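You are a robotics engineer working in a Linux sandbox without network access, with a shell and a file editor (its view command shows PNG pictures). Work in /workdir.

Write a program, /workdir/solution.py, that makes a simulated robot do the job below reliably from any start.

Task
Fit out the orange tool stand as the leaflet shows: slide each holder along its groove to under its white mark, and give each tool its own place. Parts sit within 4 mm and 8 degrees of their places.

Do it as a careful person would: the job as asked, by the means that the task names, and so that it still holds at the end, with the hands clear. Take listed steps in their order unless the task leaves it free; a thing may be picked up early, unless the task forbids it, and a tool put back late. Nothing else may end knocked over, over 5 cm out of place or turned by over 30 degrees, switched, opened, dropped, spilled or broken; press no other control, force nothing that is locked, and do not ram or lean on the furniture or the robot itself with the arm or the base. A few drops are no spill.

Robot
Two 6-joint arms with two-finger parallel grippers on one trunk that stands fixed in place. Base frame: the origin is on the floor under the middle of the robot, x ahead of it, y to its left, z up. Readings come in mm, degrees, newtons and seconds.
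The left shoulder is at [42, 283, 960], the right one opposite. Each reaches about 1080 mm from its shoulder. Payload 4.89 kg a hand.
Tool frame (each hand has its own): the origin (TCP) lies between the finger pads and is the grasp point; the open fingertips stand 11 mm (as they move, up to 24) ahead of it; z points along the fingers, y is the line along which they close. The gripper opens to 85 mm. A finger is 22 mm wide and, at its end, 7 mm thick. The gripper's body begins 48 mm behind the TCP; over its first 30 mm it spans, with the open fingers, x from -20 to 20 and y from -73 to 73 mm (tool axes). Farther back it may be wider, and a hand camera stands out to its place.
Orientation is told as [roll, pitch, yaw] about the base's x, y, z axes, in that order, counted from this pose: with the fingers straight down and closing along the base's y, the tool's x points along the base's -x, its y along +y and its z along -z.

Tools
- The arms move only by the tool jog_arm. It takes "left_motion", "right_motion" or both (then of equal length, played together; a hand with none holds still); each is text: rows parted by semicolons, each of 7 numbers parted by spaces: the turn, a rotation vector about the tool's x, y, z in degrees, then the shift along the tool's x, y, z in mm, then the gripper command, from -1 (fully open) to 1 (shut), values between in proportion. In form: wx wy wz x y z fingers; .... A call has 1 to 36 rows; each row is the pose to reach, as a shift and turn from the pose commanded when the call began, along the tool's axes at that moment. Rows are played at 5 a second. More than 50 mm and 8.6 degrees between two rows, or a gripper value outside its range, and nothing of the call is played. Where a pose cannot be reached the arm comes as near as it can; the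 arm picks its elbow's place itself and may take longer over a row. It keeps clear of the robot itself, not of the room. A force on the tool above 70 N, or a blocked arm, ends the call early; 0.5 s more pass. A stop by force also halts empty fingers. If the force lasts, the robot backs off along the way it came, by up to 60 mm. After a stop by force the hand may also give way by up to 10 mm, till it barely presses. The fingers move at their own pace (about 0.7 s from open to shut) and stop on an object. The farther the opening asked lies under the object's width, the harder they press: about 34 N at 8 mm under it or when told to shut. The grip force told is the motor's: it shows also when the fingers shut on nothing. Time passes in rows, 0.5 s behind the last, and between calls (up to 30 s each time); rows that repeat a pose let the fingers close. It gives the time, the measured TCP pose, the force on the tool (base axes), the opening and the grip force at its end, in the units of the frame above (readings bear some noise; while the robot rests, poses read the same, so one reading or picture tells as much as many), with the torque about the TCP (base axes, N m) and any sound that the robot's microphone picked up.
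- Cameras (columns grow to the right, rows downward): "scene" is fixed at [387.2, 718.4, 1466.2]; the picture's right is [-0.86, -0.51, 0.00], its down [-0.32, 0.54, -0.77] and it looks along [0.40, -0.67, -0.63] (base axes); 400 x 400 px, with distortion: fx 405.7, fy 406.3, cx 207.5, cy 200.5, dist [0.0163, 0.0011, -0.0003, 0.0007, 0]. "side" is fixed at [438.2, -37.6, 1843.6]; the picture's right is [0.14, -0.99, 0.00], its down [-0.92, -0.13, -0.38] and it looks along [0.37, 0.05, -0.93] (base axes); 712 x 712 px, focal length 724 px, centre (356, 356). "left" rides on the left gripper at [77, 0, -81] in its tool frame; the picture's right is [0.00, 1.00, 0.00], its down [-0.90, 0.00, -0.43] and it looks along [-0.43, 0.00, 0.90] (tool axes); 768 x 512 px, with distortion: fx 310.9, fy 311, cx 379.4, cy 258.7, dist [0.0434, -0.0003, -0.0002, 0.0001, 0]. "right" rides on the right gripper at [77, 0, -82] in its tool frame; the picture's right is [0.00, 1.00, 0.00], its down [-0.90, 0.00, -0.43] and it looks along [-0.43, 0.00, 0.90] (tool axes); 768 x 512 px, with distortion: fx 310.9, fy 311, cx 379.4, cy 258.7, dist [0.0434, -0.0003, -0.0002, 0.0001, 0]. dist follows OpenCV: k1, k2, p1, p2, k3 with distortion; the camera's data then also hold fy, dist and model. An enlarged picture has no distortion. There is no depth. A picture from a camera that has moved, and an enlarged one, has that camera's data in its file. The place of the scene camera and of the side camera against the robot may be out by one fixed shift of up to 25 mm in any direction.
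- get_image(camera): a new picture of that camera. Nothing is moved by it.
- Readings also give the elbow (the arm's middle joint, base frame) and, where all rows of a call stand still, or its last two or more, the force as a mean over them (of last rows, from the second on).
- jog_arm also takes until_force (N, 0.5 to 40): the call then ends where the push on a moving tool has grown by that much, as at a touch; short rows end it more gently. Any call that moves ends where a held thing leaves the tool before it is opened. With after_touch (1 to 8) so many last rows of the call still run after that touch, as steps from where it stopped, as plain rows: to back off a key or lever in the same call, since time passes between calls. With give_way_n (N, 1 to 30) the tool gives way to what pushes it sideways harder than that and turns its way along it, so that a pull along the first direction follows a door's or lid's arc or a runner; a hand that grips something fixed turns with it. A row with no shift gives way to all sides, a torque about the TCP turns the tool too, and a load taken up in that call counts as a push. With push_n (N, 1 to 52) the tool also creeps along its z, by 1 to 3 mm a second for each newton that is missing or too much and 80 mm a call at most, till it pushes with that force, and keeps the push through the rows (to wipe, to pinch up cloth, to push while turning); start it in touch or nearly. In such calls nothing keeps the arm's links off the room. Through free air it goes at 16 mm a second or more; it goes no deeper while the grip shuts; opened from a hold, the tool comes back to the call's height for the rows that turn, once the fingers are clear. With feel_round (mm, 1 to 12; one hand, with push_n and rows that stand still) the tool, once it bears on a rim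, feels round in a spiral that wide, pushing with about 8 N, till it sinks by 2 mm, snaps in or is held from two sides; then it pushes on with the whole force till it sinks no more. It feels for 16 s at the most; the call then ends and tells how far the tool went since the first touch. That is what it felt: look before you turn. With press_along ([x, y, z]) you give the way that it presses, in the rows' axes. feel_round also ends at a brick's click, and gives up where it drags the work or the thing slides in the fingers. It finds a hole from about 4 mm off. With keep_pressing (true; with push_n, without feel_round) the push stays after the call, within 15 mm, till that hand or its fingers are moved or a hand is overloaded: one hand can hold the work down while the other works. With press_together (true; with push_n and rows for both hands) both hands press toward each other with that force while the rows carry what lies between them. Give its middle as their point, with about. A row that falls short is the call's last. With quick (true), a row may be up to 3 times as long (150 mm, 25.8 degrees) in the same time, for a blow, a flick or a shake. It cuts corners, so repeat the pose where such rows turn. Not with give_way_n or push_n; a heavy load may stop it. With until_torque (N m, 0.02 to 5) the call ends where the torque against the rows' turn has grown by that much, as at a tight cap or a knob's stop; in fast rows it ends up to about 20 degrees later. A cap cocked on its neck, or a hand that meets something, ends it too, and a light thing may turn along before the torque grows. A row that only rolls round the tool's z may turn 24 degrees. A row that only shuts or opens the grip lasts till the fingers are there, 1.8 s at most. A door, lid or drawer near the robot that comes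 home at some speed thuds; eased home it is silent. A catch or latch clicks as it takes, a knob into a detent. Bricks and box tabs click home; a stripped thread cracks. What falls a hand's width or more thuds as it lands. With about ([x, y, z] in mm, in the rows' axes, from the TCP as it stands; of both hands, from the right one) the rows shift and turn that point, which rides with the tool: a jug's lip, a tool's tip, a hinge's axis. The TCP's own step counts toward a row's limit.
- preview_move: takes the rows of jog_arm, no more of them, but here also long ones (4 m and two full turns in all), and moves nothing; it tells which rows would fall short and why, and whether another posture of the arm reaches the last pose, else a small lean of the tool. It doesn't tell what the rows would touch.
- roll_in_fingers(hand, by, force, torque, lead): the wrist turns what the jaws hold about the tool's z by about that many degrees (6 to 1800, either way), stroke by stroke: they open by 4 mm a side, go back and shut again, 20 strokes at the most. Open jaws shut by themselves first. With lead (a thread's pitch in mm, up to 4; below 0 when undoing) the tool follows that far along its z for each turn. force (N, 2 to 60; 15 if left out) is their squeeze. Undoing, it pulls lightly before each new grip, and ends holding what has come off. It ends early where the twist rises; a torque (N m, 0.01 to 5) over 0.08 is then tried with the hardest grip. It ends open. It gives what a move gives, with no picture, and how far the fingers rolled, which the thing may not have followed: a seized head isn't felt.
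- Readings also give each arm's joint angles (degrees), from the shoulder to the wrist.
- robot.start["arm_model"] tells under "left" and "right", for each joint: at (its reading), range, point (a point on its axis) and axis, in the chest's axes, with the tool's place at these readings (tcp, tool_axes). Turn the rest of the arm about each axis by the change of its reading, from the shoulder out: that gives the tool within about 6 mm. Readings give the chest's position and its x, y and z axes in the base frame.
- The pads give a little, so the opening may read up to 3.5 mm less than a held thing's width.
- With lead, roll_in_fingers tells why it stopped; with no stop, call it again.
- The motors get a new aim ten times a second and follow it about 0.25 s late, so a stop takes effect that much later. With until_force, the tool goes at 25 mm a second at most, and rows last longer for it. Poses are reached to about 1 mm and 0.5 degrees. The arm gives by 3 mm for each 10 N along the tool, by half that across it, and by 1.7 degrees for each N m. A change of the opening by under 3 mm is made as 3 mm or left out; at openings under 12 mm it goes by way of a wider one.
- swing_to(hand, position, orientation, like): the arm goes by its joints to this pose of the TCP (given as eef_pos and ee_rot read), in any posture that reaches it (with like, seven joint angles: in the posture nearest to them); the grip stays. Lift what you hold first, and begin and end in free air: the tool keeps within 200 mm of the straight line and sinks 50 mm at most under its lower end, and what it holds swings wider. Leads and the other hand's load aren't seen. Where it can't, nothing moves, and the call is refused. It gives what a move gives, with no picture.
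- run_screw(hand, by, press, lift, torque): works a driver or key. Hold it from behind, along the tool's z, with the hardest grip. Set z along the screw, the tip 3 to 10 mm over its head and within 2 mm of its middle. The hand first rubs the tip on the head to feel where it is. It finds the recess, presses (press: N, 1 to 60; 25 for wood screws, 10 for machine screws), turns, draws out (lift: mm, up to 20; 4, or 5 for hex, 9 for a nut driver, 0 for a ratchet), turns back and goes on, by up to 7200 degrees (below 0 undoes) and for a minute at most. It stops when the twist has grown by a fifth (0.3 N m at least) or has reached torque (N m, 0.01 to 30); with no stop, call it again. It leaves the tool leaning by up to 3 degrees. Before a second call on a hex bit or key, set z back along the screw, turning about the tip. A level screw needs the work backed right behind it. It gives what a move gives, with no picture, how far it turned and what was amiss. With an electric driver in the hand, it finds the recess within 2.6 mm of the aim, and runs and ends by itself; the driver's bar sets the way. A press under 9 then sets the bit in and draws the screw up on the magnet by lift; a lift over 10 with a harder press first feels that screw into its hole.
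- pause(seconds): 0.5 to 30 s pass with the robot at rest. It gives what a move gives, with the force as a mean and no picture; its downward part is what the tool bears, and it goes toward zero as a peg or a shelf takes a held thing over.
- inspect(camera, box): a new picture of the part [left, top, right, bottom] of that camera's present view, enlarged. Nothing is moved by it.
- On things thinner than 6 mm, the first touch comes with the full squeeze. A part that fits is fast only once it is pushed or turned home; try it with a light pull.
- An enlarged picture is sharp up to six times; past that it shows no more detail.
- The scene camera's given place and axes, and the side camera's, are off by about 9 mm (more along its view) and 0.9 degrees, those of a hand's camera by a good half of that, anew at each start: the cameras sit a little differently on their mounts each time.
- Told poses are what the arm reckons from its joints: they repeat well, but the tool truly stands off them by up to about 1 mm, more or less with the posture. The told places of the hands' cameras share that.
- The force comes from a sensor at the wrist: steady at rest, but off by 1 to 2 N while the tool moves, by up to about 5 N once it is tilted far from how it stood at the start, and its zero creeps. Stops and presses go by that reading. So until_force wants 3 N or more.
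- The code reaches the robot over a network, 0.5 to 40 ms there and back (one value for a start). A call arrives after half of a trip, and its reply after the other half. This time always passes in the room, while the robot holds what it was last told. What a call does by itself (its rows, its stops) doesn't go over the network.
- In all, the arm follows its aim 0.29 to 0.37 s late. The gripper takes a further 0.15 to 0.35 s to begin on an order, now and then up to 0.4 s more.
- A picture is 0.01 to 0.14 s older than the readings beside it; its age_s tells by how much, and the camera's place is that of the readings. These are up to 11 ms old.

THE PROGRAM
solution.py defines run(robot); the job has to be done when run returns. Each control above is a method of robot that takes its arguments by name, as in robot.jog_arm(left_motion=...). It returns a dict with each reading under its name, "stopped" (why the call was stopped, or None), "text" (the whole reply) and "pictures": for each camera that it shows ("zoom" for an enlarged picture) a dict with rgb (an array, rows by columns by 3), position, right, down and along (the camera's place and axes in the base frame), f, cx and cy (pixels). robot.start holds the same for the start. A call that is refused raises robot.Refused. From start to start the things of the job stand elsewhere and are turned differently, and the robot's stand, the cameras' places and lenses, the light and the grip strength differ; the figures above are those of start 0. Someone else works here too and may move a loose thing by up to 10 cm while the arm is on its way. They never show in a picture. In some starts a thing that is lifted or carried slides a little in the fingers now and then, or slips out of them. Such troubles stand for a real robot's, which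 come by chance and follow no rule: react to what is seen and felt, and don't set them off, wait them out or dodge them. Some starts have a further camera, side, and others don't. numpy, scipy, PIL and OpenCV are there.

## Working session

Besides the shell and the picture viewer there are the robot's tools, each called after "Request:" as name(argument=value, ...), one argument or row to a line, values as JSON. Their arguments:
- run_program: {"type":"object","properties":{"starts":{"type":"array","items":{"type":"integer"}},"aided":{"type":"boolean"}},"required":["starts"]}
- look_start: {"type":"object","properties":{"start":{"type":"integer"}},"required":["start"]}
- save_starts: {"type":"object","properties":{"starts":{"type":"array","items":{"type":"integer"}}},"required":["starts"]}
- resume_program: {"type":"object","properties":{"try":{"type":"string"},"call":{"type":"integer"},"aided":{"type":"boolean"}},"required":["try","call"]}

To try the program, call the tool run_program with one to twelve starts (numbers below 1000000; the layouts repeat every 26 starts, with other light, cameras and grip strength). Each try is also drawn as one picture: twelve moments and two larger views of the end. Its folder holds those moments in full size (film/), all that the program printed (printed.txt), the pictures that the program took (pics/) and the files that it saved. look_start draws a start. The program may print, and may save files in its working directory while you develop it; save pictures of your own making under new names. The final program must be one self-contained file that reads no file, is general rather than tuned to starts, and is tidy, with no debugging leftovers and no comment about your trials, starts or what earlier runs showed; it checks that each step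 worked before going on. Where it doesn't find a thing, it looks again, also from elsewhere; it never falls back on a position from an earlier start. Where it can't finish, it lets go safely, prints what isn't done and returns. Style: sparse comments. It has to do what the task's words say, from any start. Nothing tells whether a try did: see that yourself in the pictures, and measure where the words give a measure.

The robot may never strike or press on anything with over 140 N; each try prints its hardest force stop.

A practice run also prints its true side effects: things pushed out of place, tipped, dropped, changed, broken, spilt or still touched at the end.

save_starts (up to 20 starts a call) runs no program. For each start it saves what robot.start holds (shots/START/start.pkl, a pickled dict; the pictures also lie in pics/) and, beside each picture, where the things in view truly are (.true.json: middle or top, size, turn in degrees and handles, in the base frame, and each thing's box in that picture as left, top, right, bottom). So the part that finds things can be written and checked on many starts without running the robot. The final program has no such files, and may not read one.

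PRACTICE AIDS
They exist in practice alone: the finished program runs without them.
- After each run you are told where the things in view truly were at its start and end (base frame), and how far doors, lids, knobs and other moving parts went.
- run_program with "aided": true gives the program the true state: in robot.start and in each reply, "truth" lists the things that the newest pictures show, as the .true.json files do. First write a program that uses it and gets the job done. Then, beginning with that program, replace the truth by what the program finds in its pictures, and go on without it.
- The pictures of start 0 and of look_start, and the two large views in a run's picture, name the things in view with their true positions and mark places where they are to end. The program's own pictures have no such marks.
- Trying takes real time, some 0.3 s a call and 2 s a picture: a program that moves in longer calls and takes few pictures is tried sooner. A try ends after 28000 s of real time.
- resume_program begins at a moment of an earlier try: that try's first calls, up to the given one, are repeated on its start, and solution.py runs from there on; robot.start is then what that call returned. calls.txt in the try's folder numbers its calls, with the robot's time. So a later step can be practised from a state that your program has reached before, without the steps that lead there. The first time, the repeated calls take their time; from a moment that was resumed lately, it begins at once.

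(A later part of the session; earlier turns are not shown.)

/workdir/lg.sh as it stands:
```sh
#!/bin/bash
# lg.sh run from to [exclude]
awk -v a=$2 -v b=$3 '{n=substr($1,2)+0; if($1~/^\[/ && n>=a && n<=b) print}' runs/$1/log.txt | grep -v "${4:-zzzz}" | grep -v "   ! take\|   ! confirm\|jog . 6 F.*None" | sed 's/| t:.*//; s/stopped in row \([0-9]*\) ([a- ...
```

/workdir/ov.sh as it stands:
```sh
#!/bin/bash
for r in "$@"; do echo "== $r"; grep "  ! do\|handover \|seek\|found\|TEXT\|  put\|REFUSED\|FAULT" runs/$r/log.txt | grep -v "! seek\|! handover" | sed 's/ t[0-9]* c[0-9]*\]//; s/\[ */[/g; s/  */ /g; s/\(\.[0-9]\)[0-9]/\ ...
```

Request:
run_program(
  starts=[151,177,131,135,145,180,181,148,139,143,163],
)

```text
start 151: the program ran to its end; ended at 977 s after 467 calls; force stops 0; side effects: none; picture: runs/043_start151/film.png
truly, at the start (base frame, mm): beech tool rack middle [1023.0, 73.0, 766.0], turned -10.0 degrees; walnut centre rack middle [713.0, 140.0, 766.0], turned -133.0 degrees; slatwall peg middle [696.0, -180.0, 763.0], turned -75.0 degrees; slatwall peg middle [693.0, -272.0, 763.0], turned -118.0 degrees; black slatwall pocket middle [803.0, -245.0, 766.0], turned -167.0 degrees; red bradawl middle [686.0, -97.0, 751.0], turned -79.0 degrees; green scriber middle [715.0, 27.0, 751.0], turned -92.0 degrees; blue file middle [799.0, -31.0, 751.0], turned -96.0 degrees; silver cone centre middle [866.0, -151.0, 780.0], turned 9.0 degrees; black cup centre middle [815.0, 326.0, 779.0], turned -59.0 degrees; gold ring centre middle [679.0, 259.0, 777.0], turned 132.0 degrees; small sanding disc middle [783.0, -515.0, 795.0], turned -90.0 degrees; yellow tape roll middle [662.0, -487.0, 752.0], turned -15.0 degrees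; small cork block middle [899.0, -468.0, 754.0], turned 29.0 degrees
truly, at the end (base frame, mm): beech tool rack middle [859.0, 11.0, 933.0], turned -90.0 degrees; walnut centre rack middle [859.0, -115.0, 855.0], turned -90.0 degrees; slatwall peg middle [850.0, -225.0, 933.0], turned -90.0 degrees; slatwall peg middle [850.0, -328.0, 933.0], turned -90.0 degrees; black slatwall pocket middle [859.0, -276.0, 777.0], turned -90.0 degrees; red bradawl middle [848.0, 50.0, 936.0], turned 91.0 degrees; green scriber middle [848.0, 12.0, 929.0], turned 89.0 degrees; blue file middle [850.0, -25.0, 924.0], turned 91.0 degrees; silver cone centre middle [850.0, -78.0, 857.0], turned 1.0 degrees; black cup centre middle [850.0, -115.0, 857.0], turned -69.0 degrees; gold ring centre middle [850.0, -152.0, 855.0], turned 172.0 degrees; small sanding disc middle [865.0, -225.0, 916.0], turned 90.0 degrees; yellow tape roll middle [858.0, -328.0, 903.0], turned -86.0 degrees; small cork block middle [856.0, -276.0, 789.0], turned 91.0 degrees

start 177: the program ran to its end; ended at 1204 s after 570 calls; force stops 0; side effects: none; picture: runs/043_start177/film.png
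truly, at the start (base frame, mm): beech tool rack middle [1023.0, 73.0, 766.0], turned -10.0 degrees; walnut centre rack middle [713.0, 140.0, 766.0], turned -133.0 degrees; slatwall peg middle [696.0, -180.0, 763.0], turned -75.0 degrees; slatwall peg middle [693.0, -272.0, 763.0], turned -118.0 degrees; black slatwall pocket middle [803.0, -245.0, 766.0], turned -167.0 degrees; red bradawl middle [686.0, -97.0, 751.0], turned -79.0 degrees; green scriber middle [715.0, 27.0, 751.0], turned -92.0 degrees; blue file middle [799.0, -31.0, 751.0], turned -96.0 degrees; silver cone centre middle [866.0, -151.0, 780.0], turned 9.0 degrees; black cup centre middle [815.0, 326.0, 779.0], turned -59.0 degrees; gold ring centre middle [679.0, 259.0, 777.0], turned 132.0 degrees; small sanding disc middle [783.0, -515.0, 795.0], turned -90.0 degrees; yellow tape roll middle [662.0, -487.0, 752.0], turned -15.0 degrees; small cork block middle [899.0, -468.0, 754.0], turned 29.0 degrees
truly, at the end (base frame, mm): beech tool rack middle [859.0, 10.0, 933.0], turned -90.0 degrees; walnut centre rack middle [859.0, -116.0, 855.0], turned -90.0 degrees; slatwall peg middle [850.0, -328.0, 933.0], turned -90.0 degrees; slatwall peg middle [850.0, -227.0, 933.0], turned -90.0 degrees; black slatwall pocket middle [859.0, -275.0, 777.0], turned -90.0 degrees; red bradawl middle [848.0, 49.0, 936.0], turned 96.0 degrees; green scriber middle [848.0, 8.0, 929.0], turned 89.0 degrees; blue file middle [849.0, -29.0, 924.0], turned 91.0 degrees; silver cone centre middle [850.0, -78.0, 857.0], turned 12.0 degrees; black cup centre middle [850.0, -117.0, 857.0], turned -61.0 degrees; gold ring centre middle [850.0, -153.0, 855.0], turned 178.0 degrees; small sanding disc middle [865.0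, -228.0, 916.0], turned 89.0 degrees; yellow tape roll middle [859.0, -328.0, 903.0], turned 89.0 degrees; small cork block middle [856.0, -275.0, 789.0], turned -90.0 degrees

start 131: the program ran to its end; ended at 1573 s after 628 calls; force stops 1, the hardest at 73 N; side effects: none; picture: runs/043_start131/film.png
truly, at the start (base frame, mm): beech tool rack middle [875.0, 337.0, 766.0], turned -75.0 degrees; walnut centre rack middle [790.0, 277.0, 766.0], turned -89.0 degrees; slatwall peg middle [766.0, -30.0, 763.0], turned -70.0 degrees; slatwall peg middle [870.0, -56.0, 763.0], turned -96.0 degrees; black slatwall pocket middle [754.0, -200.0, 766.0], turned -117.0 degrees; red bradawl middle [911.0, 42.0, 751.0], turned -92.0 degrees; green scriber middle [820.0, 149.0, 751.0], turned -88.0 degrees; blue file middle [824.0, 94.0, 751.0], turned -90.0 degrees; silver cone centre middle [1070.0, 55.0, 780.0], turned 82.0 degrees; black cup centre middle [892.0, 440.0, 779.0], turned -153.0 degrees; gold ring centre middle [925.0, 200.0, 782.0], turned -38.0 degrees; small sanding disc middle [883.0, -365.0, 795.0], turned -90.0 degrees; yellow tape roll middle [767.0, -357.0, 752.0], turned 137.0 degrees; small cork block middle [977.0, -313.0, 754.0], turned -6.0 degrees
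truly, at the end (base frame, mm): beech tool rack middle [959.0, 160.0, 933.0], turned -90.0 degrees; walnut centre rack middle [959.0, 35.0, 855.0], turned -90.0 degrees; slatwall peg middle [950.0, -177.0, 933.0], turned -90.0 degrees; slatwall peg middle [950.0, -75.0, 933.0], turned -90.0 degrees; black slatwall pocket middle [959.0, -125.0, 777.0], turned -90.0 degrees; red bradawl middle [950.0, 197.0, 936.0], turned 90.0 degrees; green scriber middle [948.0, 159.0, 929.0], turned 91.0 degrees; blue file middle [949.0, 121.0, 924.0], turned 146.0 degrees; silver cone centre middle [951.0, 72.0, 857.0], turned 53.0 degrees; black cup centre middle [950.0, 35.0, 857.0], turned 168.0 degrees; gold ring centre middle [951.0, -3.0, 855.0], turned -40.0 degrees; small sanding disc middle [965.0, -74.0, 916.0], turned -96.0 degrees; yellow tape roll middle [959.0, -178.0, 902.0], turned -92.0 degrees; small cork block middle [956.0, -125.0, 789.0], turned 91.0 degrees

start 135: the program ran to its end; ended at 1734 s after 693 calls; force stops 1, the hardest at 79 N; side effects: none; picture: runs/043_start135/film.png
truly, at the start (base frame, mm): beech tool rack middle [784.0, 411.0, 766.0], turned -83.0 degrees; walnut centre rack middle [987.0, 463.0, 766.0], turned 71.0 degrees; slatwall peg middle [839.0, -38.0, 763.0], turned -72.0 degrees; slatwall peg middle [739.0, -72.0, 763.0], turned -112.0 degrees; black slatwall pocket middle [940.0, -185.0, 766.0], turned 164.0 degrees; red bradawl middle [738.0, 143.0, 751.0], turned -85.0 degrees; green scriber middle [818.0, 274.0, 751.0], turned -72.0 degrees; blue file middle [760.0, 200.0, 751.0], turned -87.0 degrees; black cup centre middle [862.0, 600.0, 779.0], turned -64.0 degrees; gold ring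 centre middle [889.0, 172.0, 777.0], turned 68.0 degrees; small sanding disc middle [833.0, -265.0, 795.0], turned -90.0 degrees; yellow tape roll middle [906.0, -285.0, 752.0], turned 95.0 degrees; small cork block middle [754.0, -163.0, 754.0], turned -6.0 degrees
truly, at the end (base frame, mm): beech tool rack middle [909.0, 260.0, 933.0], turned -90.0 degrees; walnut centre rack middle [909.0, 135.0, 855.0], turned -90.0 degrees; slatwall peg middle [900.0, -77.0, 933.0], turned -90.0 degrees; slatwall peg middle [900.0, 25.0, 933.0], turned -90.0 degrees; black slatwall pocket middle [909.0, -25.0, 777.0], turned -90.0 degrees; red bradawl middle [898.0, 298.0, 936.0], turned 89.0 degrees; green scriber middle [898.0, 261.0, 929.0], turned 89.0 degrees; blue file middle [899.0, 221.0, 924.0], turned 150.0 degrees; silver cone centre middle [900.0, 172.0, 857.0], turned 98.0 degrees; black cup centre middle [899.0, 135.0, 857.0], turned -104.0 degrees; gold ring centre middle [901.0, 97.0, 855.0], turned 76.0 degrees; small sanding disc middle [916.0, 24.0, 916.0], turned 96.0 degrees; yellow tape roll middle [911.0, -76.0, 903.0], turned -90.0 degrees; small cork block middle [906.0, -25.0, 789.0], turned -91.0 degrees

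start 145: the program ran to its end; ended at 1620 s after 664 calls; force stops 0; side effects: none; picture: runs/043_start145/film.png
truly, at the start (base frame, mm): beech tool rack middle [923.0, -325.0, 766.0], turned -26.0 degrees; walnut centre rack middle [1040.0, -39.0, 766.0], turned 1.0 degrees; slatwall peg middle [592.0, -141.0, 763.0], turned -171.0 degrees; slatwall peg middle [669.0, -15.0, 763.0], turned 164.0 degrees; black slatwall pocket middle [486.0, -23.0, 766.0], turned 101.0 degrees; red bradawl middle [734.0, -44.0, 751.0], turned 175.0 degrees; green scriber middle [893.0, -58.0, 751.0], turned 154.0 degrees; blue file middle [805.0, -125.0, 751.0], turned 175.0 degrees; silver cone centre middle [864.0, -173.0, 780.0], turned -172.0 degrees; black cup centre middle [654.0, -189.0, 779.0], turned 167.0 degrees; gold ring centre middle [1044.0, -150.0, 777.0], turned 113.0 degrees; small sanding disc middle [335.0, -133.0, 795.0], turned -180.0 degrees; yellow tape roll middle [356.0, -281.0, 752.0], turned -65.0 degrees; small cork block middle [402.0, -57.0, 754.0], turned -102.0 degrees; leaflet middle [700.0, -537.0, 1003.0], turned -180.0 degrees
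truly, at the end (base frame, mm): beech tool rack middle [860.0, -209.0, 933.0], turned 180.0 degrees; walnut centre rack middle [736.0, -209.0, 855.0], turned -180.0 degrees; slatwall peg middle [524.0, -200.0, 933.0], turned 180.0 degrees; slatwall peg middle [625.0, -200.0, 933.0], turned 180.0 degrees; black slatwall pocket middle [575.0, -209.0, 777.0], turned -180.0 degrees; red bradawl middle [898.0, -199.0, 936.0], turned 59.0 degrees; green scriber middle [860.0, -200.0, 929.0], turned 59.0 degrees; blue file middle [822.0, -199.0, 924.0], turned 61.0 degrees; silver cone centre middle [774.0, -200.0, 857.0], turned -64.0 degrees; black cup centre middle [737.0, -200.0, 857.0], turned 106.0 degrees; gold ring centre middle [698.0, -199.0, 855.0], turned 173.0 degrees; small sanding disc middle [625.0, -216.0, 916.0], turned 180.0 degrees; yellow tape roll middle [524.0, -209.0, 903.0], turned 3.0 degrees; small cork block middle [575.0, -206.0, 789.0], turned -180.0 degrees; leaflet middle [700.0, -537.0, 1003.0], turned -180.0 degrees

start 180: the program ran to its end; ended at 1407 s after 585 calls; force stops 0; side effects: none; picture: runs/043_start180/film.png
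truly, at the start (base frame, mm): beech tool rack middle [913.0, -76.0, 766.0], turned 45.0 degrees; walnut centre rack middle [1040.0, -297.0, 766.0], turned 51.0 degrees; slatwall peg middle [703.0, -429.0, 763.0], turned -112.0 degrees; slatwall peg middle [560.0, -371.0, 763.0], turned -143.0 degrees; black slatwall pocket middle [572.0, -688.0, 766.0], turned 19.0 degrees; red bradawl middle [712.0, -318.0, 751.0], turned -126.0 degrees; green scriber middle [846.0, -288.0, 751.0], turned -133.0 degrees; blue file middle [755.0, -268.0, 751.0], turned -135.0 degrees; silver cone centre middle [822.0, -182.0, 780.0], turned 171.0 degrees; black cup centre middle [882.0, -476.0, 779.0], turned -114.0 degrees; gold ring centre middle [1050.0, -409.0, 777.0], turned 173.0 degrees; small sanding disc middle [472.0, -635.0, 795.0], turned -135.0 degrees; yellow tape roll middle [496.0, -464.0, 752.0], turned -84.0 degrees; small cork block middle [548.0, -565.0, 754.0], turned -54.0 degrees
truly, at the end (base frame, mm): beech tool rack middle [896.0, -318.0, 933.0], turned -135.0 degrees; walnut centre rack middle [808.0, -406.0, 855.0], turned -135.0 degrees; slatwall peg middle [653.0, -550.0, 933.0], turned -135.0 degrees; slatwall peg middle [725.0, -478.0, 933.0], turned -135.0 degrees; black slatwall pocket middle [696.0, -519.0, 777.0], turned -135.0 degrees; red bradawl middle [916.0, -285.0, 936.0], turned 105.0 degrees; green scriber middle [889.0, -312.0, 929.0], turned 106.0 degrees; blue file middle [862.0, -338.0, 924.0], turned 105.0 degrees; silver cone centre middle [829.0, -373.0, 857.0], turned 92.0 degrees; black cup centre middle [802.0, -399.0, 857.0], turned 28.0 degrees; gold ring centre middle [775.0, -427.0, 855.0], turned 107.0 degrees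; small sanding disc middle [735.0, -489.0, 916.0], turned 44.0 degrees; yellow tape roll middle [660.0, -556.0, 902.0], turned 46.0 degrees; small cork block middle [693.0, -515.0, 788.0], turned -134.0 degrees

start 181: the program ran to its end; ended at 1283 s after 591 calls; force stops 0; side effects: none; picture: runs/043_start181/film.png
truly, at the start (base frame, mm): beech tool rack middle [942.0, -537.0, 766.0], turned 29.0 degrees; walnut centre rack middle [927.0, -344.0, 766.0], turned 98.0 degrees; slatwall peg middle [632.0, -254.0, 763.0], turned 176.0 degrees; slatwall peg middle [543.0, -302.0, 763.0], turned -152.0 degrees; black slatwall pocket middle [282.0, -261.0, 766.0], turned 163.0 degrees; red bradawl middle [685.0, -388.0, 751.0], turned -180.0 degrees; green scriber middle [824.0, -366.0, 751.0], turned -168.0 degrees; blue file middle [749.0, -332.0, 751.0], turned 180.0 degrees; silver cone centre middle [1101.0, -250.0, 780.0], turned 164.0 degrees; black cup centre middle [925.0, -252.0, 779.0], turned -37.0 degrees; gold ring centre middle [1056.0, -593.0, 777.0], turned 140.0 degrees; small sanding disc middle [285.0, -383.0, 795.0], turned -180.0 degrees; yellow tape roll middle [412.0, -590.0, 752.0], turned 99.0 degrees; small cork block middle [374.0, -254.0, 754.0], turned -95.0 degrees; leaflet middle [647.0, -774.0, 1003.0], turned -180.0 degrees
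truly, at the end (base frame, mm): beech tool rack middle [811.0, -459.0, 933.0], turned 180.0 degrees; walnut centre rack middle [687.0, -459.0, 855.0], turned -180.0 degrees; slatwall peg middle [574.0, -450.0, 933.0], turned 180.0 degrees; slatwall peg middle [472.0, -450.0, 933.0], turned 180.0 degrees; black slatwall pocket middle [525.0, -459.0, 777.0], turned 180.0 degrees; red bradawl middle [850.0, -450.0, 936.0], turned 60.0 degrees; green scriber middle [810.0, -449.0, 929.0], turned 46.0 degrees; blue file middle [773.0, -449.0, 924.0], turned 59.0 degrees; silver cone centre middle [724.0, -449.0, 857.0], turned 52.0 degrees; black cup centre middle [686.0, -450.0, 857.0], turned -109.0 degrees; gold ring centre middle [649.0, -450.0, 855.0], turned 34.0 degrees; small sanding disc middle [574.0, -466.0, 916.0], turned 0.0 degrees; yellow tape roll middle [472.0, -458.0, 902.0], turned -178.0 degrees; small cork block middle [525.0, -455.0, 789.0], turned -1.0 degrees; leaflet middle [647.0, -774.0, 1003.0], turned -180.0 degrees

start 148: the program ran to its end; ended at 1085 s after 486 calls; force stops 0; side effects: none; picture: runs/043_start148/film.png
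truly, at the start (base frame, mm): beech tool rack middle [859.0, 433.0, 766.0], turned -130.0 degrees; walnut centre rack middle [823.0, 554.0, 766.0], turned 57.0 degrees; slatwall peg middle [578.0, 222.0, 763.0], turned -119.0 degrees; slatwall peg middle [520.0, 140.0, 763.0], turned -152.0 degrees; black slatwall pocket middle [639.0, 151.0, 766.0], turned 134.0 degrees; red bradawl middle [641.0, 264.0, 751.0], turned -133.0 degrees; green scriber middle [772.0, 321.0, 751.0], turned -130.0 degrees; blue file middle [682.0, 316.0, 751.0], turned -144.0 degrees; silver cone centre middle [1023.0, 257.0, 780.0], turned 68.0 degrees; black cup centre middle [862.0, 119.0, 779.0], turned 126.0 degrees; gold ring centre middle [805.0, 110.0, 777.0], turned -28.0 degrees; small sanding disc middle [402.0, -69.0, 795.0], turned -135.0 degrees; yellow tape roll middle [326.0, 10.0, 752.0], turned 150.0 degrees; small cork block middle [522.0, -50.0, 754.0], turned -52.0 degrees
truly, at the end (base frame, mm): beech tool rack middle [826.0, 248.0, 933.0], turned -135.0 degrees; walnut centre rack middle [737.0, 159.0, 855.0], turned -135.0 degrees; slatwall peg middle [655.0, 89.0, 933.0], turned -135.0 degrees; slatwall peg middle [582.0, 15.0, 933.0], turned -135.0 degrees; black slatwall pocket middle [626.0, 47.0, 777.0], turned -135.0 degrees; red bradawl middle [846.0, 282.0, 936.0], turned 48.0 degrees; green scriber middle [820.0, 256.0, 929.0], turned 45.0 degrees; blue file middle [792.0, 228.0, 924.0], turned 106.0 degrees; silver cone centre middle [757.0, 192.0, 857.0], turned 35.0 degrees; black cup centre middle [731.0, 165.0, 857.0], turned 33.0 degrees; gold ring centre middle [704.0, 138.0, 855.0], turned -178.0 degrees; small sanding disc middle [665.0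, 78.0, 916.0], turned 45.0 degrees; yellow tape roll middle [588.0, 10.0, 902.0], turned -134.0 degrees; small cork block middle [624.0, 51.0, 789.0], turned 45.0 degrees

start 139: the program ran to its end; ended at 6951 s after 2104 calls; force stops 2, the hardest at 76 N; side effects: none; picture: runs/043_start139/film.png
truly, at the start (base frame, mm): beech tool rack middle [756.0, 268.0, 766.0], turned 78.0 degrees; walnut centre rack middle [689.0, 394.0, 766.0], turned 166.0 degrees; slatwall peg middle [799.0, -20.0, 763.0], turned -109.0 degrees; slatwall peg middle [763.0, -128.0, 763.0], turned -113.0 degrees; black slatwall pocket middle [653.0, -225.0, 766.0], turned 163.0 degrees; red bradawl middle [713.0, 51.0, 751.0], turned -90.0 degrees; green scriber middle [703.0, 155.0, 751.0], turned -84.0 degrees; blue file middle [702.0, 99.0, 751.0], turned -91.0 degrees; silver cone centre middle [954.0, 86.0, 780.0], turned -6.0 degrees; black cup centre middle [689.0, 267.0, 779.0], turned -77.0 degrees; gold ring centre middle [953.0, 407.0, 777.0], turned 65.0 degrees; small sanding disc middle [783.0, -365.0, 795.0], turned -90.0 degrees; yellow tape roll middle [665.0, -360.0, 752.0], turned -43.0 degrees; small cork block middle [851.0, -296.0, 754.0], turned 28.0 degrees
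truly, at the end (base frame, mm): beech tool rack middle [859.0, 158.0, 933.0], turned -90.0 degrees; walnut centre rack middle [859.0, 36.0, 855.0], turned -90.0 degrees; slatwall peg middle [850.0, -177.0, 933.0], turned -90.0 degrees; slatwall peg middle [850.0, -75.0, 933.0], turned -90.0 degrees; black slatwall pocket middle [859.0, -125.0, 777.0], turned -90.0 degrees; red bradawl middle [850.0, 196.0, 936.0], turned 88.0 degrees; green scriber middle [849.0, 158.0, 929.0], turned 89.0 degrees; blue file middle [850.0, 119.0, 924.0], turned 96.0 degrees; silver cone centre middle [850.0, 73.0, 857.0], turned -66.0 degrees; black cup centre middle [850.0, 36.0, 857.0], turned 42.0 degrees; gold ring centre middle [850.0, -2.0, 855.0], turned 13.0 degrees; small sanding disc middle [867.0, -76.0, 916.0], turned 90.0 degrees; yellow tape roll middle [861.0, -177.0, 903.0], turned 90.0 degrees; small cork block middle [858.0, -128.0, 789.0], turned 90.0 degrees
Not done: the cork block, because the cork block is not to be found.

start 143: the program ran to its end; ended at 988 s after 491 calls; force stops 0; side effects: none; picture: runs/043_start143/film.png
truly, at the start (base frame, mm): beech tool rack middle [857.0, 346.0, 766.0], turned -82.0 degrees; walnut centre rack middle [767.0, 262.0, 766.0], turned 91.0 degrees; slatwall peg middle [771.0, -86.0, 763.0], turned -76.0 degrees; slatwall peg middle [830.0, -158.0, 763.0], turned -92.0 degrees; black slatwall pocket middle [935.0, -170.0, 766.0], turned 27.0 degrees; red bradawl middle [829.0, -20.0, 751.0], turned -86.0 degrees; green scriber middle [813.0, 133.0, 751.0], turned -112.0 degrees; blue file middle [797.0, 45.0, 751.0], turned -87.0 degrees; silver cone centre middle [893.0, -98.0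, 780.0], turned 122.0 degrees; black cup centre middle [874.0, 225.0, 779.0], turned 141.0 degrees; gold ring centre middle [1029.0, 204.0, 777.0], turned -160.0 degrees; small sanding disc middle [883.0, -415.0, 795.0], turned -90.0 degrees; yellow tape roll middle [790.0, -262.0, 752.0], turned -117.0 degrees; small cork block middle [950.0, -307.0, 754.0], turned 30.0 degrees
truly, at the end (base frame, mm): beech tool rack middle [959.0, 109.0, 933.0], turned -90.0 degrees; walnut centre rack middle [959.0, -16.0, 855.0], turned -90.0 degrees; slatwall peg middle [950.0, -227.0, 933.0], turned -90.0 degrees; slatwall peg middle [950.0, -125.0, 933.0], turned -90.0 degrees; black slatwall pocket middle [959.0, -175.0, 777.0], turned -90.0 degrees; red bradawl middle [951.0, 147.0, 936.0], turned 90.0 degrees; green scriber middle [948.0, 110.0, 929.0], turned 89.0 degrees; blue file middle [949.0, 72.0, 924.0], turned 149.0 degrees; silver cone centre middle [950.0, 21.0, 857.0], turned 84.0 degrees; black cup centre middle [950.0, -17.0, 857.0], turned 76.0 degrees; gold ring centre middle [951.0, -54.0, 855.0], turned -90.0 degrees; small sanding disc middle [966.0, -125.0, 916.0], turned -90.0 degrees; yellow tape roll middle [958.0, -227.0, 903.0], turned 96.0 degrees; small cork block middle [956.0, -174.0, 789.0], turned 91.0 degrees

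start 163: the program ran to its end; ended at 928 s after 450 calls; force stops 0; side effects: none; picture: runs/043_start163/film.png
truly, at the start (base frame, mm): beech tool rack middle [692.0, 292.0, 766.0], turned -24.0 degrees; walnut centre rack middle [717.0, 439.0, 766.0], turned -81.0 degrees; slatwall peg middle [679.0, 18.0, 763.0], turned -89.0 degrees; slatwall peg middle [686.0, -116.0, 763.0], turned -88.0 degrees; black slatwall pocket middle [795.0, -51.0, 766.0], turned -91.0 degrees; red bradawl middle [692.0, 73.0, 751.0], turned -88.0 degrees; green scriber middle [744.0, 195.0, 751.0], turned -89.0 degrees; blue file middle [727.0, 140.0, 751.0], turned -90.0 degrees; silver cone centre middle [640.0, 433.0, 780.0], turned -39.0 degrees; black cup centre middle [836.0, 61.0, 779.0], turned 134.0 degrees; gold ring centre middle [796.0, 553.0, 777.0], turned -11.0 degrees; small sanding disc middle [783.0, -315.0, 795.0], turned -90.0 degrees; yellow tape roll middle [689.0, -242.0, 752.0], turned -5.0 degrees; small cork block middle [900.0, -242.0, 754.0], turned 24.0 degrees
truly, at the end (base frame, mm): beech tool rack middle [859.0, 210.0, 933.0], turned -90.0 degrees; walnut centre rack middle [859.0, 85.0, 855.0], turned -90.0 degrees; slatwall peg middle [850.0, -25.0, 933.0], turned -90.0 degrees; slatwall peg middle [850.0, -128.0, 933.0], turned -90.0 degrees; black slatwall pocket middle [859.0, -75.0, 777.0], turned -90.0 degrees; red bradawl middle [848.0, 248.0, 936.0], turned 87.0 degrees; green scriber middle [850.0, 210.0, 929.0], turned 90.0 degrees; blue file middle [849.0, 172.0, 924.0], turned 90.0 degrees; silver cone centre middle [849.0, 123.0, 857.0], turned -126.0 degrees; black cup centre middle [850.0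, 85.0, 857.0], turned 71.0 degrees; gold ring centre middle [851.0, 47.0, 855.0], turned -18.0 degrees; small sanding disc middle [865.0, -26.0, 916.0], turned 96.0 degrees; yellow tape roll middle [859.0, -128.0, 903.0], turned 90.0 degrees; small cork block middle [856.0, -75.0, 789.0], turned 90.0 degrees
```

```bash
cd /workdir; cp -r src src_bak_043; ./ov.sh 043_start139 | cut -c1-1200; grep -n "cork" runs/043_start139/log.txt | grep -v "   find" | head -24 | cut -c1-200; grep -H "TEXT\|force on the tool\|REFUSED" runs/043_*/log.txt | cut -c1-260 | head -20
```

```text
== 043_start139
58 put cork block [921 -396 753];121 put outer peg [669 -182 763];201 !silver centre is gone;281 found silver centre [75 85 0];284 !silver centre is gone;379 found silver centre [-41 20 12];381 !arm was stopped on its way;427 !silver centre is gone;449 found silver centre [-11 35 4];451 !arm was stopped on its way;558 found silver centre [-15 85 10];577 found silver centre [-7 115 12];660 found silver centre [-7 80 0];758 found silver centre [-13 128 4];762 !silver centre is gone;783 found silver centre [-5 -8 47];867 !silver centre is not to be found;885 found silver centre [-7 26 0];965 found silver centre [76 88 -1];968 !silver centre is gone;1064 found silver centre [75 85 -0];1067 !silver centre is gone;1166 found silver centre [-22 62 0];1185 found silver centre [-9 193 14];1204 found blue tool [-179 98 10];1215 !fingers missed the blue tool;1225 found blue tool [-168 97 10];1251 put blue tool [652 -47 750];1269 found silver centre [-6 -25 14];1294 found silver centre [-17 143 36];1299 !silver centre is gone;1321 found silver centre [-11 110 9];1325 !silver centre is gone;1339 found silver centre [-9 -17 10];1363 put blue tool [649 -59 750];1380 found silver centre [-6 36 58]
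39:     cork block [ 851.4  -296.13  753.8 ]
45:[39 t92 c45]  take cork block right cost 0.5 w 66 z [-0. -0. -1.] x [ 0.88  0.47 -0.  ]
49:[43 t135 c46]   confirm cork block [-0.06  0.04 -1.13  1.19 -0.29 -0.45] 0.70
60:[56 t167 c51]   let_go cork block [  41.94 -396.58   15.62]
61:[58 t170 c51]   put cork block [ 921.7  -396.16  753.84] [  20.07  -88.36   20.07   42.06 -396.36   14.  ]
92:[82 t221 c54] DO cork block
93:[82 t221 c54]  take cork block right cost 1.7 w 50 z [ 0.45  0.22 -0.87] x [0.78 0.38 0.5 ]
96:[85 t229 c55]   confirm cork block [ 0.15 -0.32 -0.04  0.5  -0.01  0.44] 0.75
109:[100 t257 c56]   let_go cork block [ -24.35 -124.15   50.33]
113:[104 t261 c56]  check cork block [ 0.22  0.19 -0.46] [0.55 0.3 ] 0.75/78
1696:[1821 t5755 c3316] DO cork block
1700:[1822 t5755 c3316]  check cork block [ 2.39 -2.77  0.69] [3.72 1.25] 0.80/89
1704:[1824 t5758 c3316]  check cork block [ 2.94 -2.94  1.03] [4.28 2.03] 0.80/101
1705:[1824 t5758 c3316]   ! do the cork block is 4 mm and 2 degrees off its place
1706:[1824 t5758 c3316] DO cork block
1711:[1825 t5758 c3317]  take cork block left cost 4.8 w 50 z [ 0.75  0.01 -0.66] x [-0.66 -0.   -0.75]
1714:[1828 t5772 c3318]   ! confirm the cork block has moved
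1715:[1828 t5772 c3318]   ! take the cork block has moved
1716:[1828 t5772 c3318]   ! do the cork block has moved
1717:[1828 t5772 c3318] DO cork block
1722:[1829 t5772 c3319]  take cork block right cost 4.8 w 50 z [ 0.62  0.   -0.78] x [-0.78 -0.01 -0.62]
1725:[1832 t5785 c3320]   ! confirm the cork block is gone
1726:[1832 t5785 c3320]   ! take the cork block is gone
1727:[1832 t5785 c3320]   ! do the cork block is gone
runs/043_start131/log.txt:[52 t150 c46]    jog r 3 F [0.3 0.8 0.3] op 49.9 stopped in row 14 (right hand): the force on the tool changed by as mu 
runs/043_start131/log.txt:[95 t234 c48]    jog r 3 F [1.1 2.4 1.2] op 49.9 stopped in row 9 (right hand): the force on the tool changed by as muc 
runs/043_start131/log.txt:[148 t344 c59]    jog l 3 F [-1.3  0.4  0.4] op 24.8 stopped in row 5 (left hand): the force on the tool changed by as much 
runs/043_start131/log.txt:[168 t379 c61]    jog l 3 F [-0.2 -0.3  1.8] op 22.1 stopped in row 6 (left hand): the force on the tool changed by as much 
runs/043_start131/log.txt:[196 t485 c123]    jog l 3 F [-1.6  1.  -0.4] op 24.8 stopped in row 17 (left hand): the force on the tool changed by as muc 
runs/043_start131/log.txt:[310 t896 c335]    jog l 3 F [-0.9  2.   0.5] op 24.8 stopped in row 15 (left hand): the force on the tool changed by as muc 
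runs/043_start131/log.txt:[344 t1016 c420]    jog l 3 F [-0.1  1.1 -0.9] op 24.8 stopped in row 15 (left hand): the force on the tool changed by as muc 
runs/043_start131/log.txt:[371 t1070 c427]    jog l 3 F [0.8 0.7 3.1] op 23.7 stopped in row 7 (left hand): the force on the tool changed by as much 
runs/043_start131/log.txt:[440 t1225 c444]    jog l 3 F [-0.6  1.4  2.6] op 24.8 stopped in row 5 (left hand): the force on the tool changed by as much 
runs/043_start131/log.txt:[461 t1266 c445]    jog l 3 F [1.8 1.1 4.2] op 24.8 stopped in row 6 (left hand): the force on the tool changed by as much 
runs/043_start131/log.txt:[482 t1304 c447]    jog l 3 F [0.8 0.7 2.7] op 24.8 stopped in row 5 (left hand): the force on the tool changed by as much 
runs/043_start131/log.txt:[512 t1369 c450]    jog r None F [0.6 7.9 2.7] op 0.0 stopped in row 27 (right hand): the force on the tool passed its limit 
runs/043_start131/log.txt:[591 t1519 c458]    jog r 3 F [-0.8  0.8 -1.4] op 12.0 stopped in row 5 (right hand): the force on the tool changed by as muc 
runs/043_start135/log.txt:[46 t138 c52]    jog r 3 F [1.5 0.8 0. ] op 62.0 stopped in row 16 (right hand): the force on the tool changed by as mu 
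runs/043_start135/log.txt:[106 t257 c64]    jog l 3 F [-0.5 -0.3  1.2] op 50.0 stopped in row 9 (left hand): the force on the tool changed by as much 
runs/043_start135/log.txt:[113 t267 c64]    jog l 3 F [-0.2 -1.   1.6] op 50.0 stopped in row 7 (left hand): the force on the tool changed by as much 
runs/043_start135/log.txt:[132 t333 c93]    jog r 3 F [ 3.5  2.5 -1.1] op 24.4 stopped in row 15 (right hand): the force on the tool changed by as mu 
runs/043_start135/log.txt:[149 t375 c98]    jog l 3 F [-0.4 -0.6  0.3] op 53.2 stopped in row 17 (left hand): the force on the tool changed by as muc 
runs/043_start135/log.txt:[201 t485 c103]    jog l 3 F [-0.4 -0.6  1.4] op 24.8 stopped in row 6 (left hand): the force on the tool changed by as much 
runs/043_start135/log.txt:[222 t522 c105]    jog l 3 F [0.3 0.4 1.6] op 22.0 stopped in row 5 (left hand): the force on the tool changed by as much 
```

```bash
cd /workdir; ./lg.sh 043_start139 62 125 "   find" | cut -c1-150; for s in 131 135 139; do echo == $s; grep -n "jog . None" runs/043_start$s/log.txt | grep -v "held thing" | cut -c1-260; done
```

```text
[68 grasped right 62.1 [-1.3 -0.3 -0.8]
[68 held 62.1 [-1.3 -0.3 -0.8]
[68 bring
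[69 at z [0.45 -0. -0.89] x [-0.89 0. -0.45]
[70 look 19 r
[70 hold [0.27 5.44 0.05 9.18 0.09 12.85] 38 0.26 best 0.58/203
[70 board [0.3 0.51 0.33] 0.69/189
[72 look 20 r
[72 hold [1.08 -5.45 -0.03 3.2 0.49 2.19] 38 0.58 best 0.72/205
[72 board [-0.25 0.31 0.75] 0.72/173
[75 feel [-0.3 53.3 -1. ] 13 s [1.4 -1.2 0.7]
[76 look 21 r
[76 hold [-0.35 -0.81 -0.43 -0.03 -0.12 -0.12] 2 0.70 best 0.70/166
[76 board [0.27 0.21 0.27] 0.72/180
[76 true True [-1.07 50.22 1.83] [-0.17 2.18 0.69]
[77 look 22 r
[77 hold [-0.1 0.07 0. -0.09 -0.1 0.08] 2 0.69 best 0.69/165
[77 board [0.31 0.19 0.26] 0.73/180
[78 jog r 12 F [0.9 -0.2 0.6] op 61.6 None 
[78 let_go pocket [-2.14 -124.13 14.99]
[82 look 23 r
[82 board [-0.43 -0. 0.94] 0.69/382
[82 holder pocket 0.7 1 0.67 best 0.67/170
[82 check pocket [-0. 0.71 0. ] [0.71 0. ] 0.67/170
[82 DO cork block
[82 take cork block right cost 1.7 w 50 z [0.45 0.22 -0.87] x [0.78 0.38 0.5 ]
[85 look 24 r
[85 confirm cork block [0.15 -0.32 -0.04 0.5 -0.01 0.44] 0.75
[92 grasped right 49.9 [0.1 0. 1.1]
[92 held 49.9 [0.1 0. 1.1]
[92 bring
[94 at z [0.88 0. -0.48] x [-0.48 0. -0.88]
[95 look 25 r
[95 hold [0.18 2.74 0.17 -0.1 -0.22 -0.06] 2 0.77 best 0.77/141
[95 board [-1.01 -0.12 0.69] 0.70/424
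[95 holder pocket 0.6 14 0.59 best 0.59/117
[98 jog r 3 F [-0.2 -1.4 1.5] op 49.9 None 
[99 jog r 5 F [-1.1 -0.8 1.1] op 49.9 None 
[100 jog r 3 F [-0.6 -0.7 1.6] op 49.9 stop 8
[100 let_go cork block [-24.35 -124.15 50.33]
[104 look 26 r
[104 board [-0.8 -0.28 0.9 ] 0.77/434
[104 holder pocket 1.1 1 0.71 best 0.71/48
[104 check cork block [0.22 0.19 -0.46] [0.55 0.3 ] 0.75/78
[104 DO walnut rack
[104 take outer peg left cost 2.6 w 13 z [0.09 -0.03 -1. ] x [-0.94 0.33 -0.1 ]
[107 look 27 l
[107 confirm outer peg [0.05 0.15 -0.02 -0.45 -0.33 -0.45] 0.61
[114 grasped left 12.8 [-0.4 -0.1 -0.6]
[114 held 12.8 [-0.4 -0.1 -0.6]
[115 look 28 l
[115 hold [-0.56 -0.06 -0.7 -0.07 0.17 0.52] 38 0.66 best 0.66/105
[115 set_down
[117 look 29 l
[117 hold [-0.22 0.98 -0.03 0.07 -0.06 -0.13] 2 0.68 best 0.69/106
[118 jog l 5 F [-0.8 -0.3 0.4] op 12.8 None 
[119 jog l 3 F [-0.4 -0.5 0.8] op 12.8 stop 17
[119 let_go outer peg [-189.81 -202.97 1.19]
[121 put outer peg [669.26 -182.37 763.01] [-2.19 -5.18 -45.74 -189.57 -203.1 0.15]
[121 take walnut rack left cost 3.4 w 44.0 z [-0.49 0.12 -0.87] x [0.84 -0.21 -0.5 ]
[124 look 30 l
[124 confirm walnut rack [-0.3 0.42 0.01 -0.08 -0.81 -0.09] 0.75
== 131
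553:[512 t1369 c450]    jog r None F [0.6 7.9 2.7] op 0.0 stopped in row 27 (right hand): the force on the tool passed its limit 
== 135
338:[305 t823 c260]    jog l None F [-1.8 -3.6 -1.1] op 34.4 stopped in row 4 (left hand): the force on the tool passed its limit a 
== 139
360:[381 t1122 c353]    jog l None F [-2.1 -0.5  2.1] op 85.6 stopped in row 26 (left hand): the force on the tool passed its limit  
430:[451 t1344 c502]    jog r None F [-1.   1.   2.2] op 9.1 stopped in row 29 (right hand): the force on the tool passed its limit 
```

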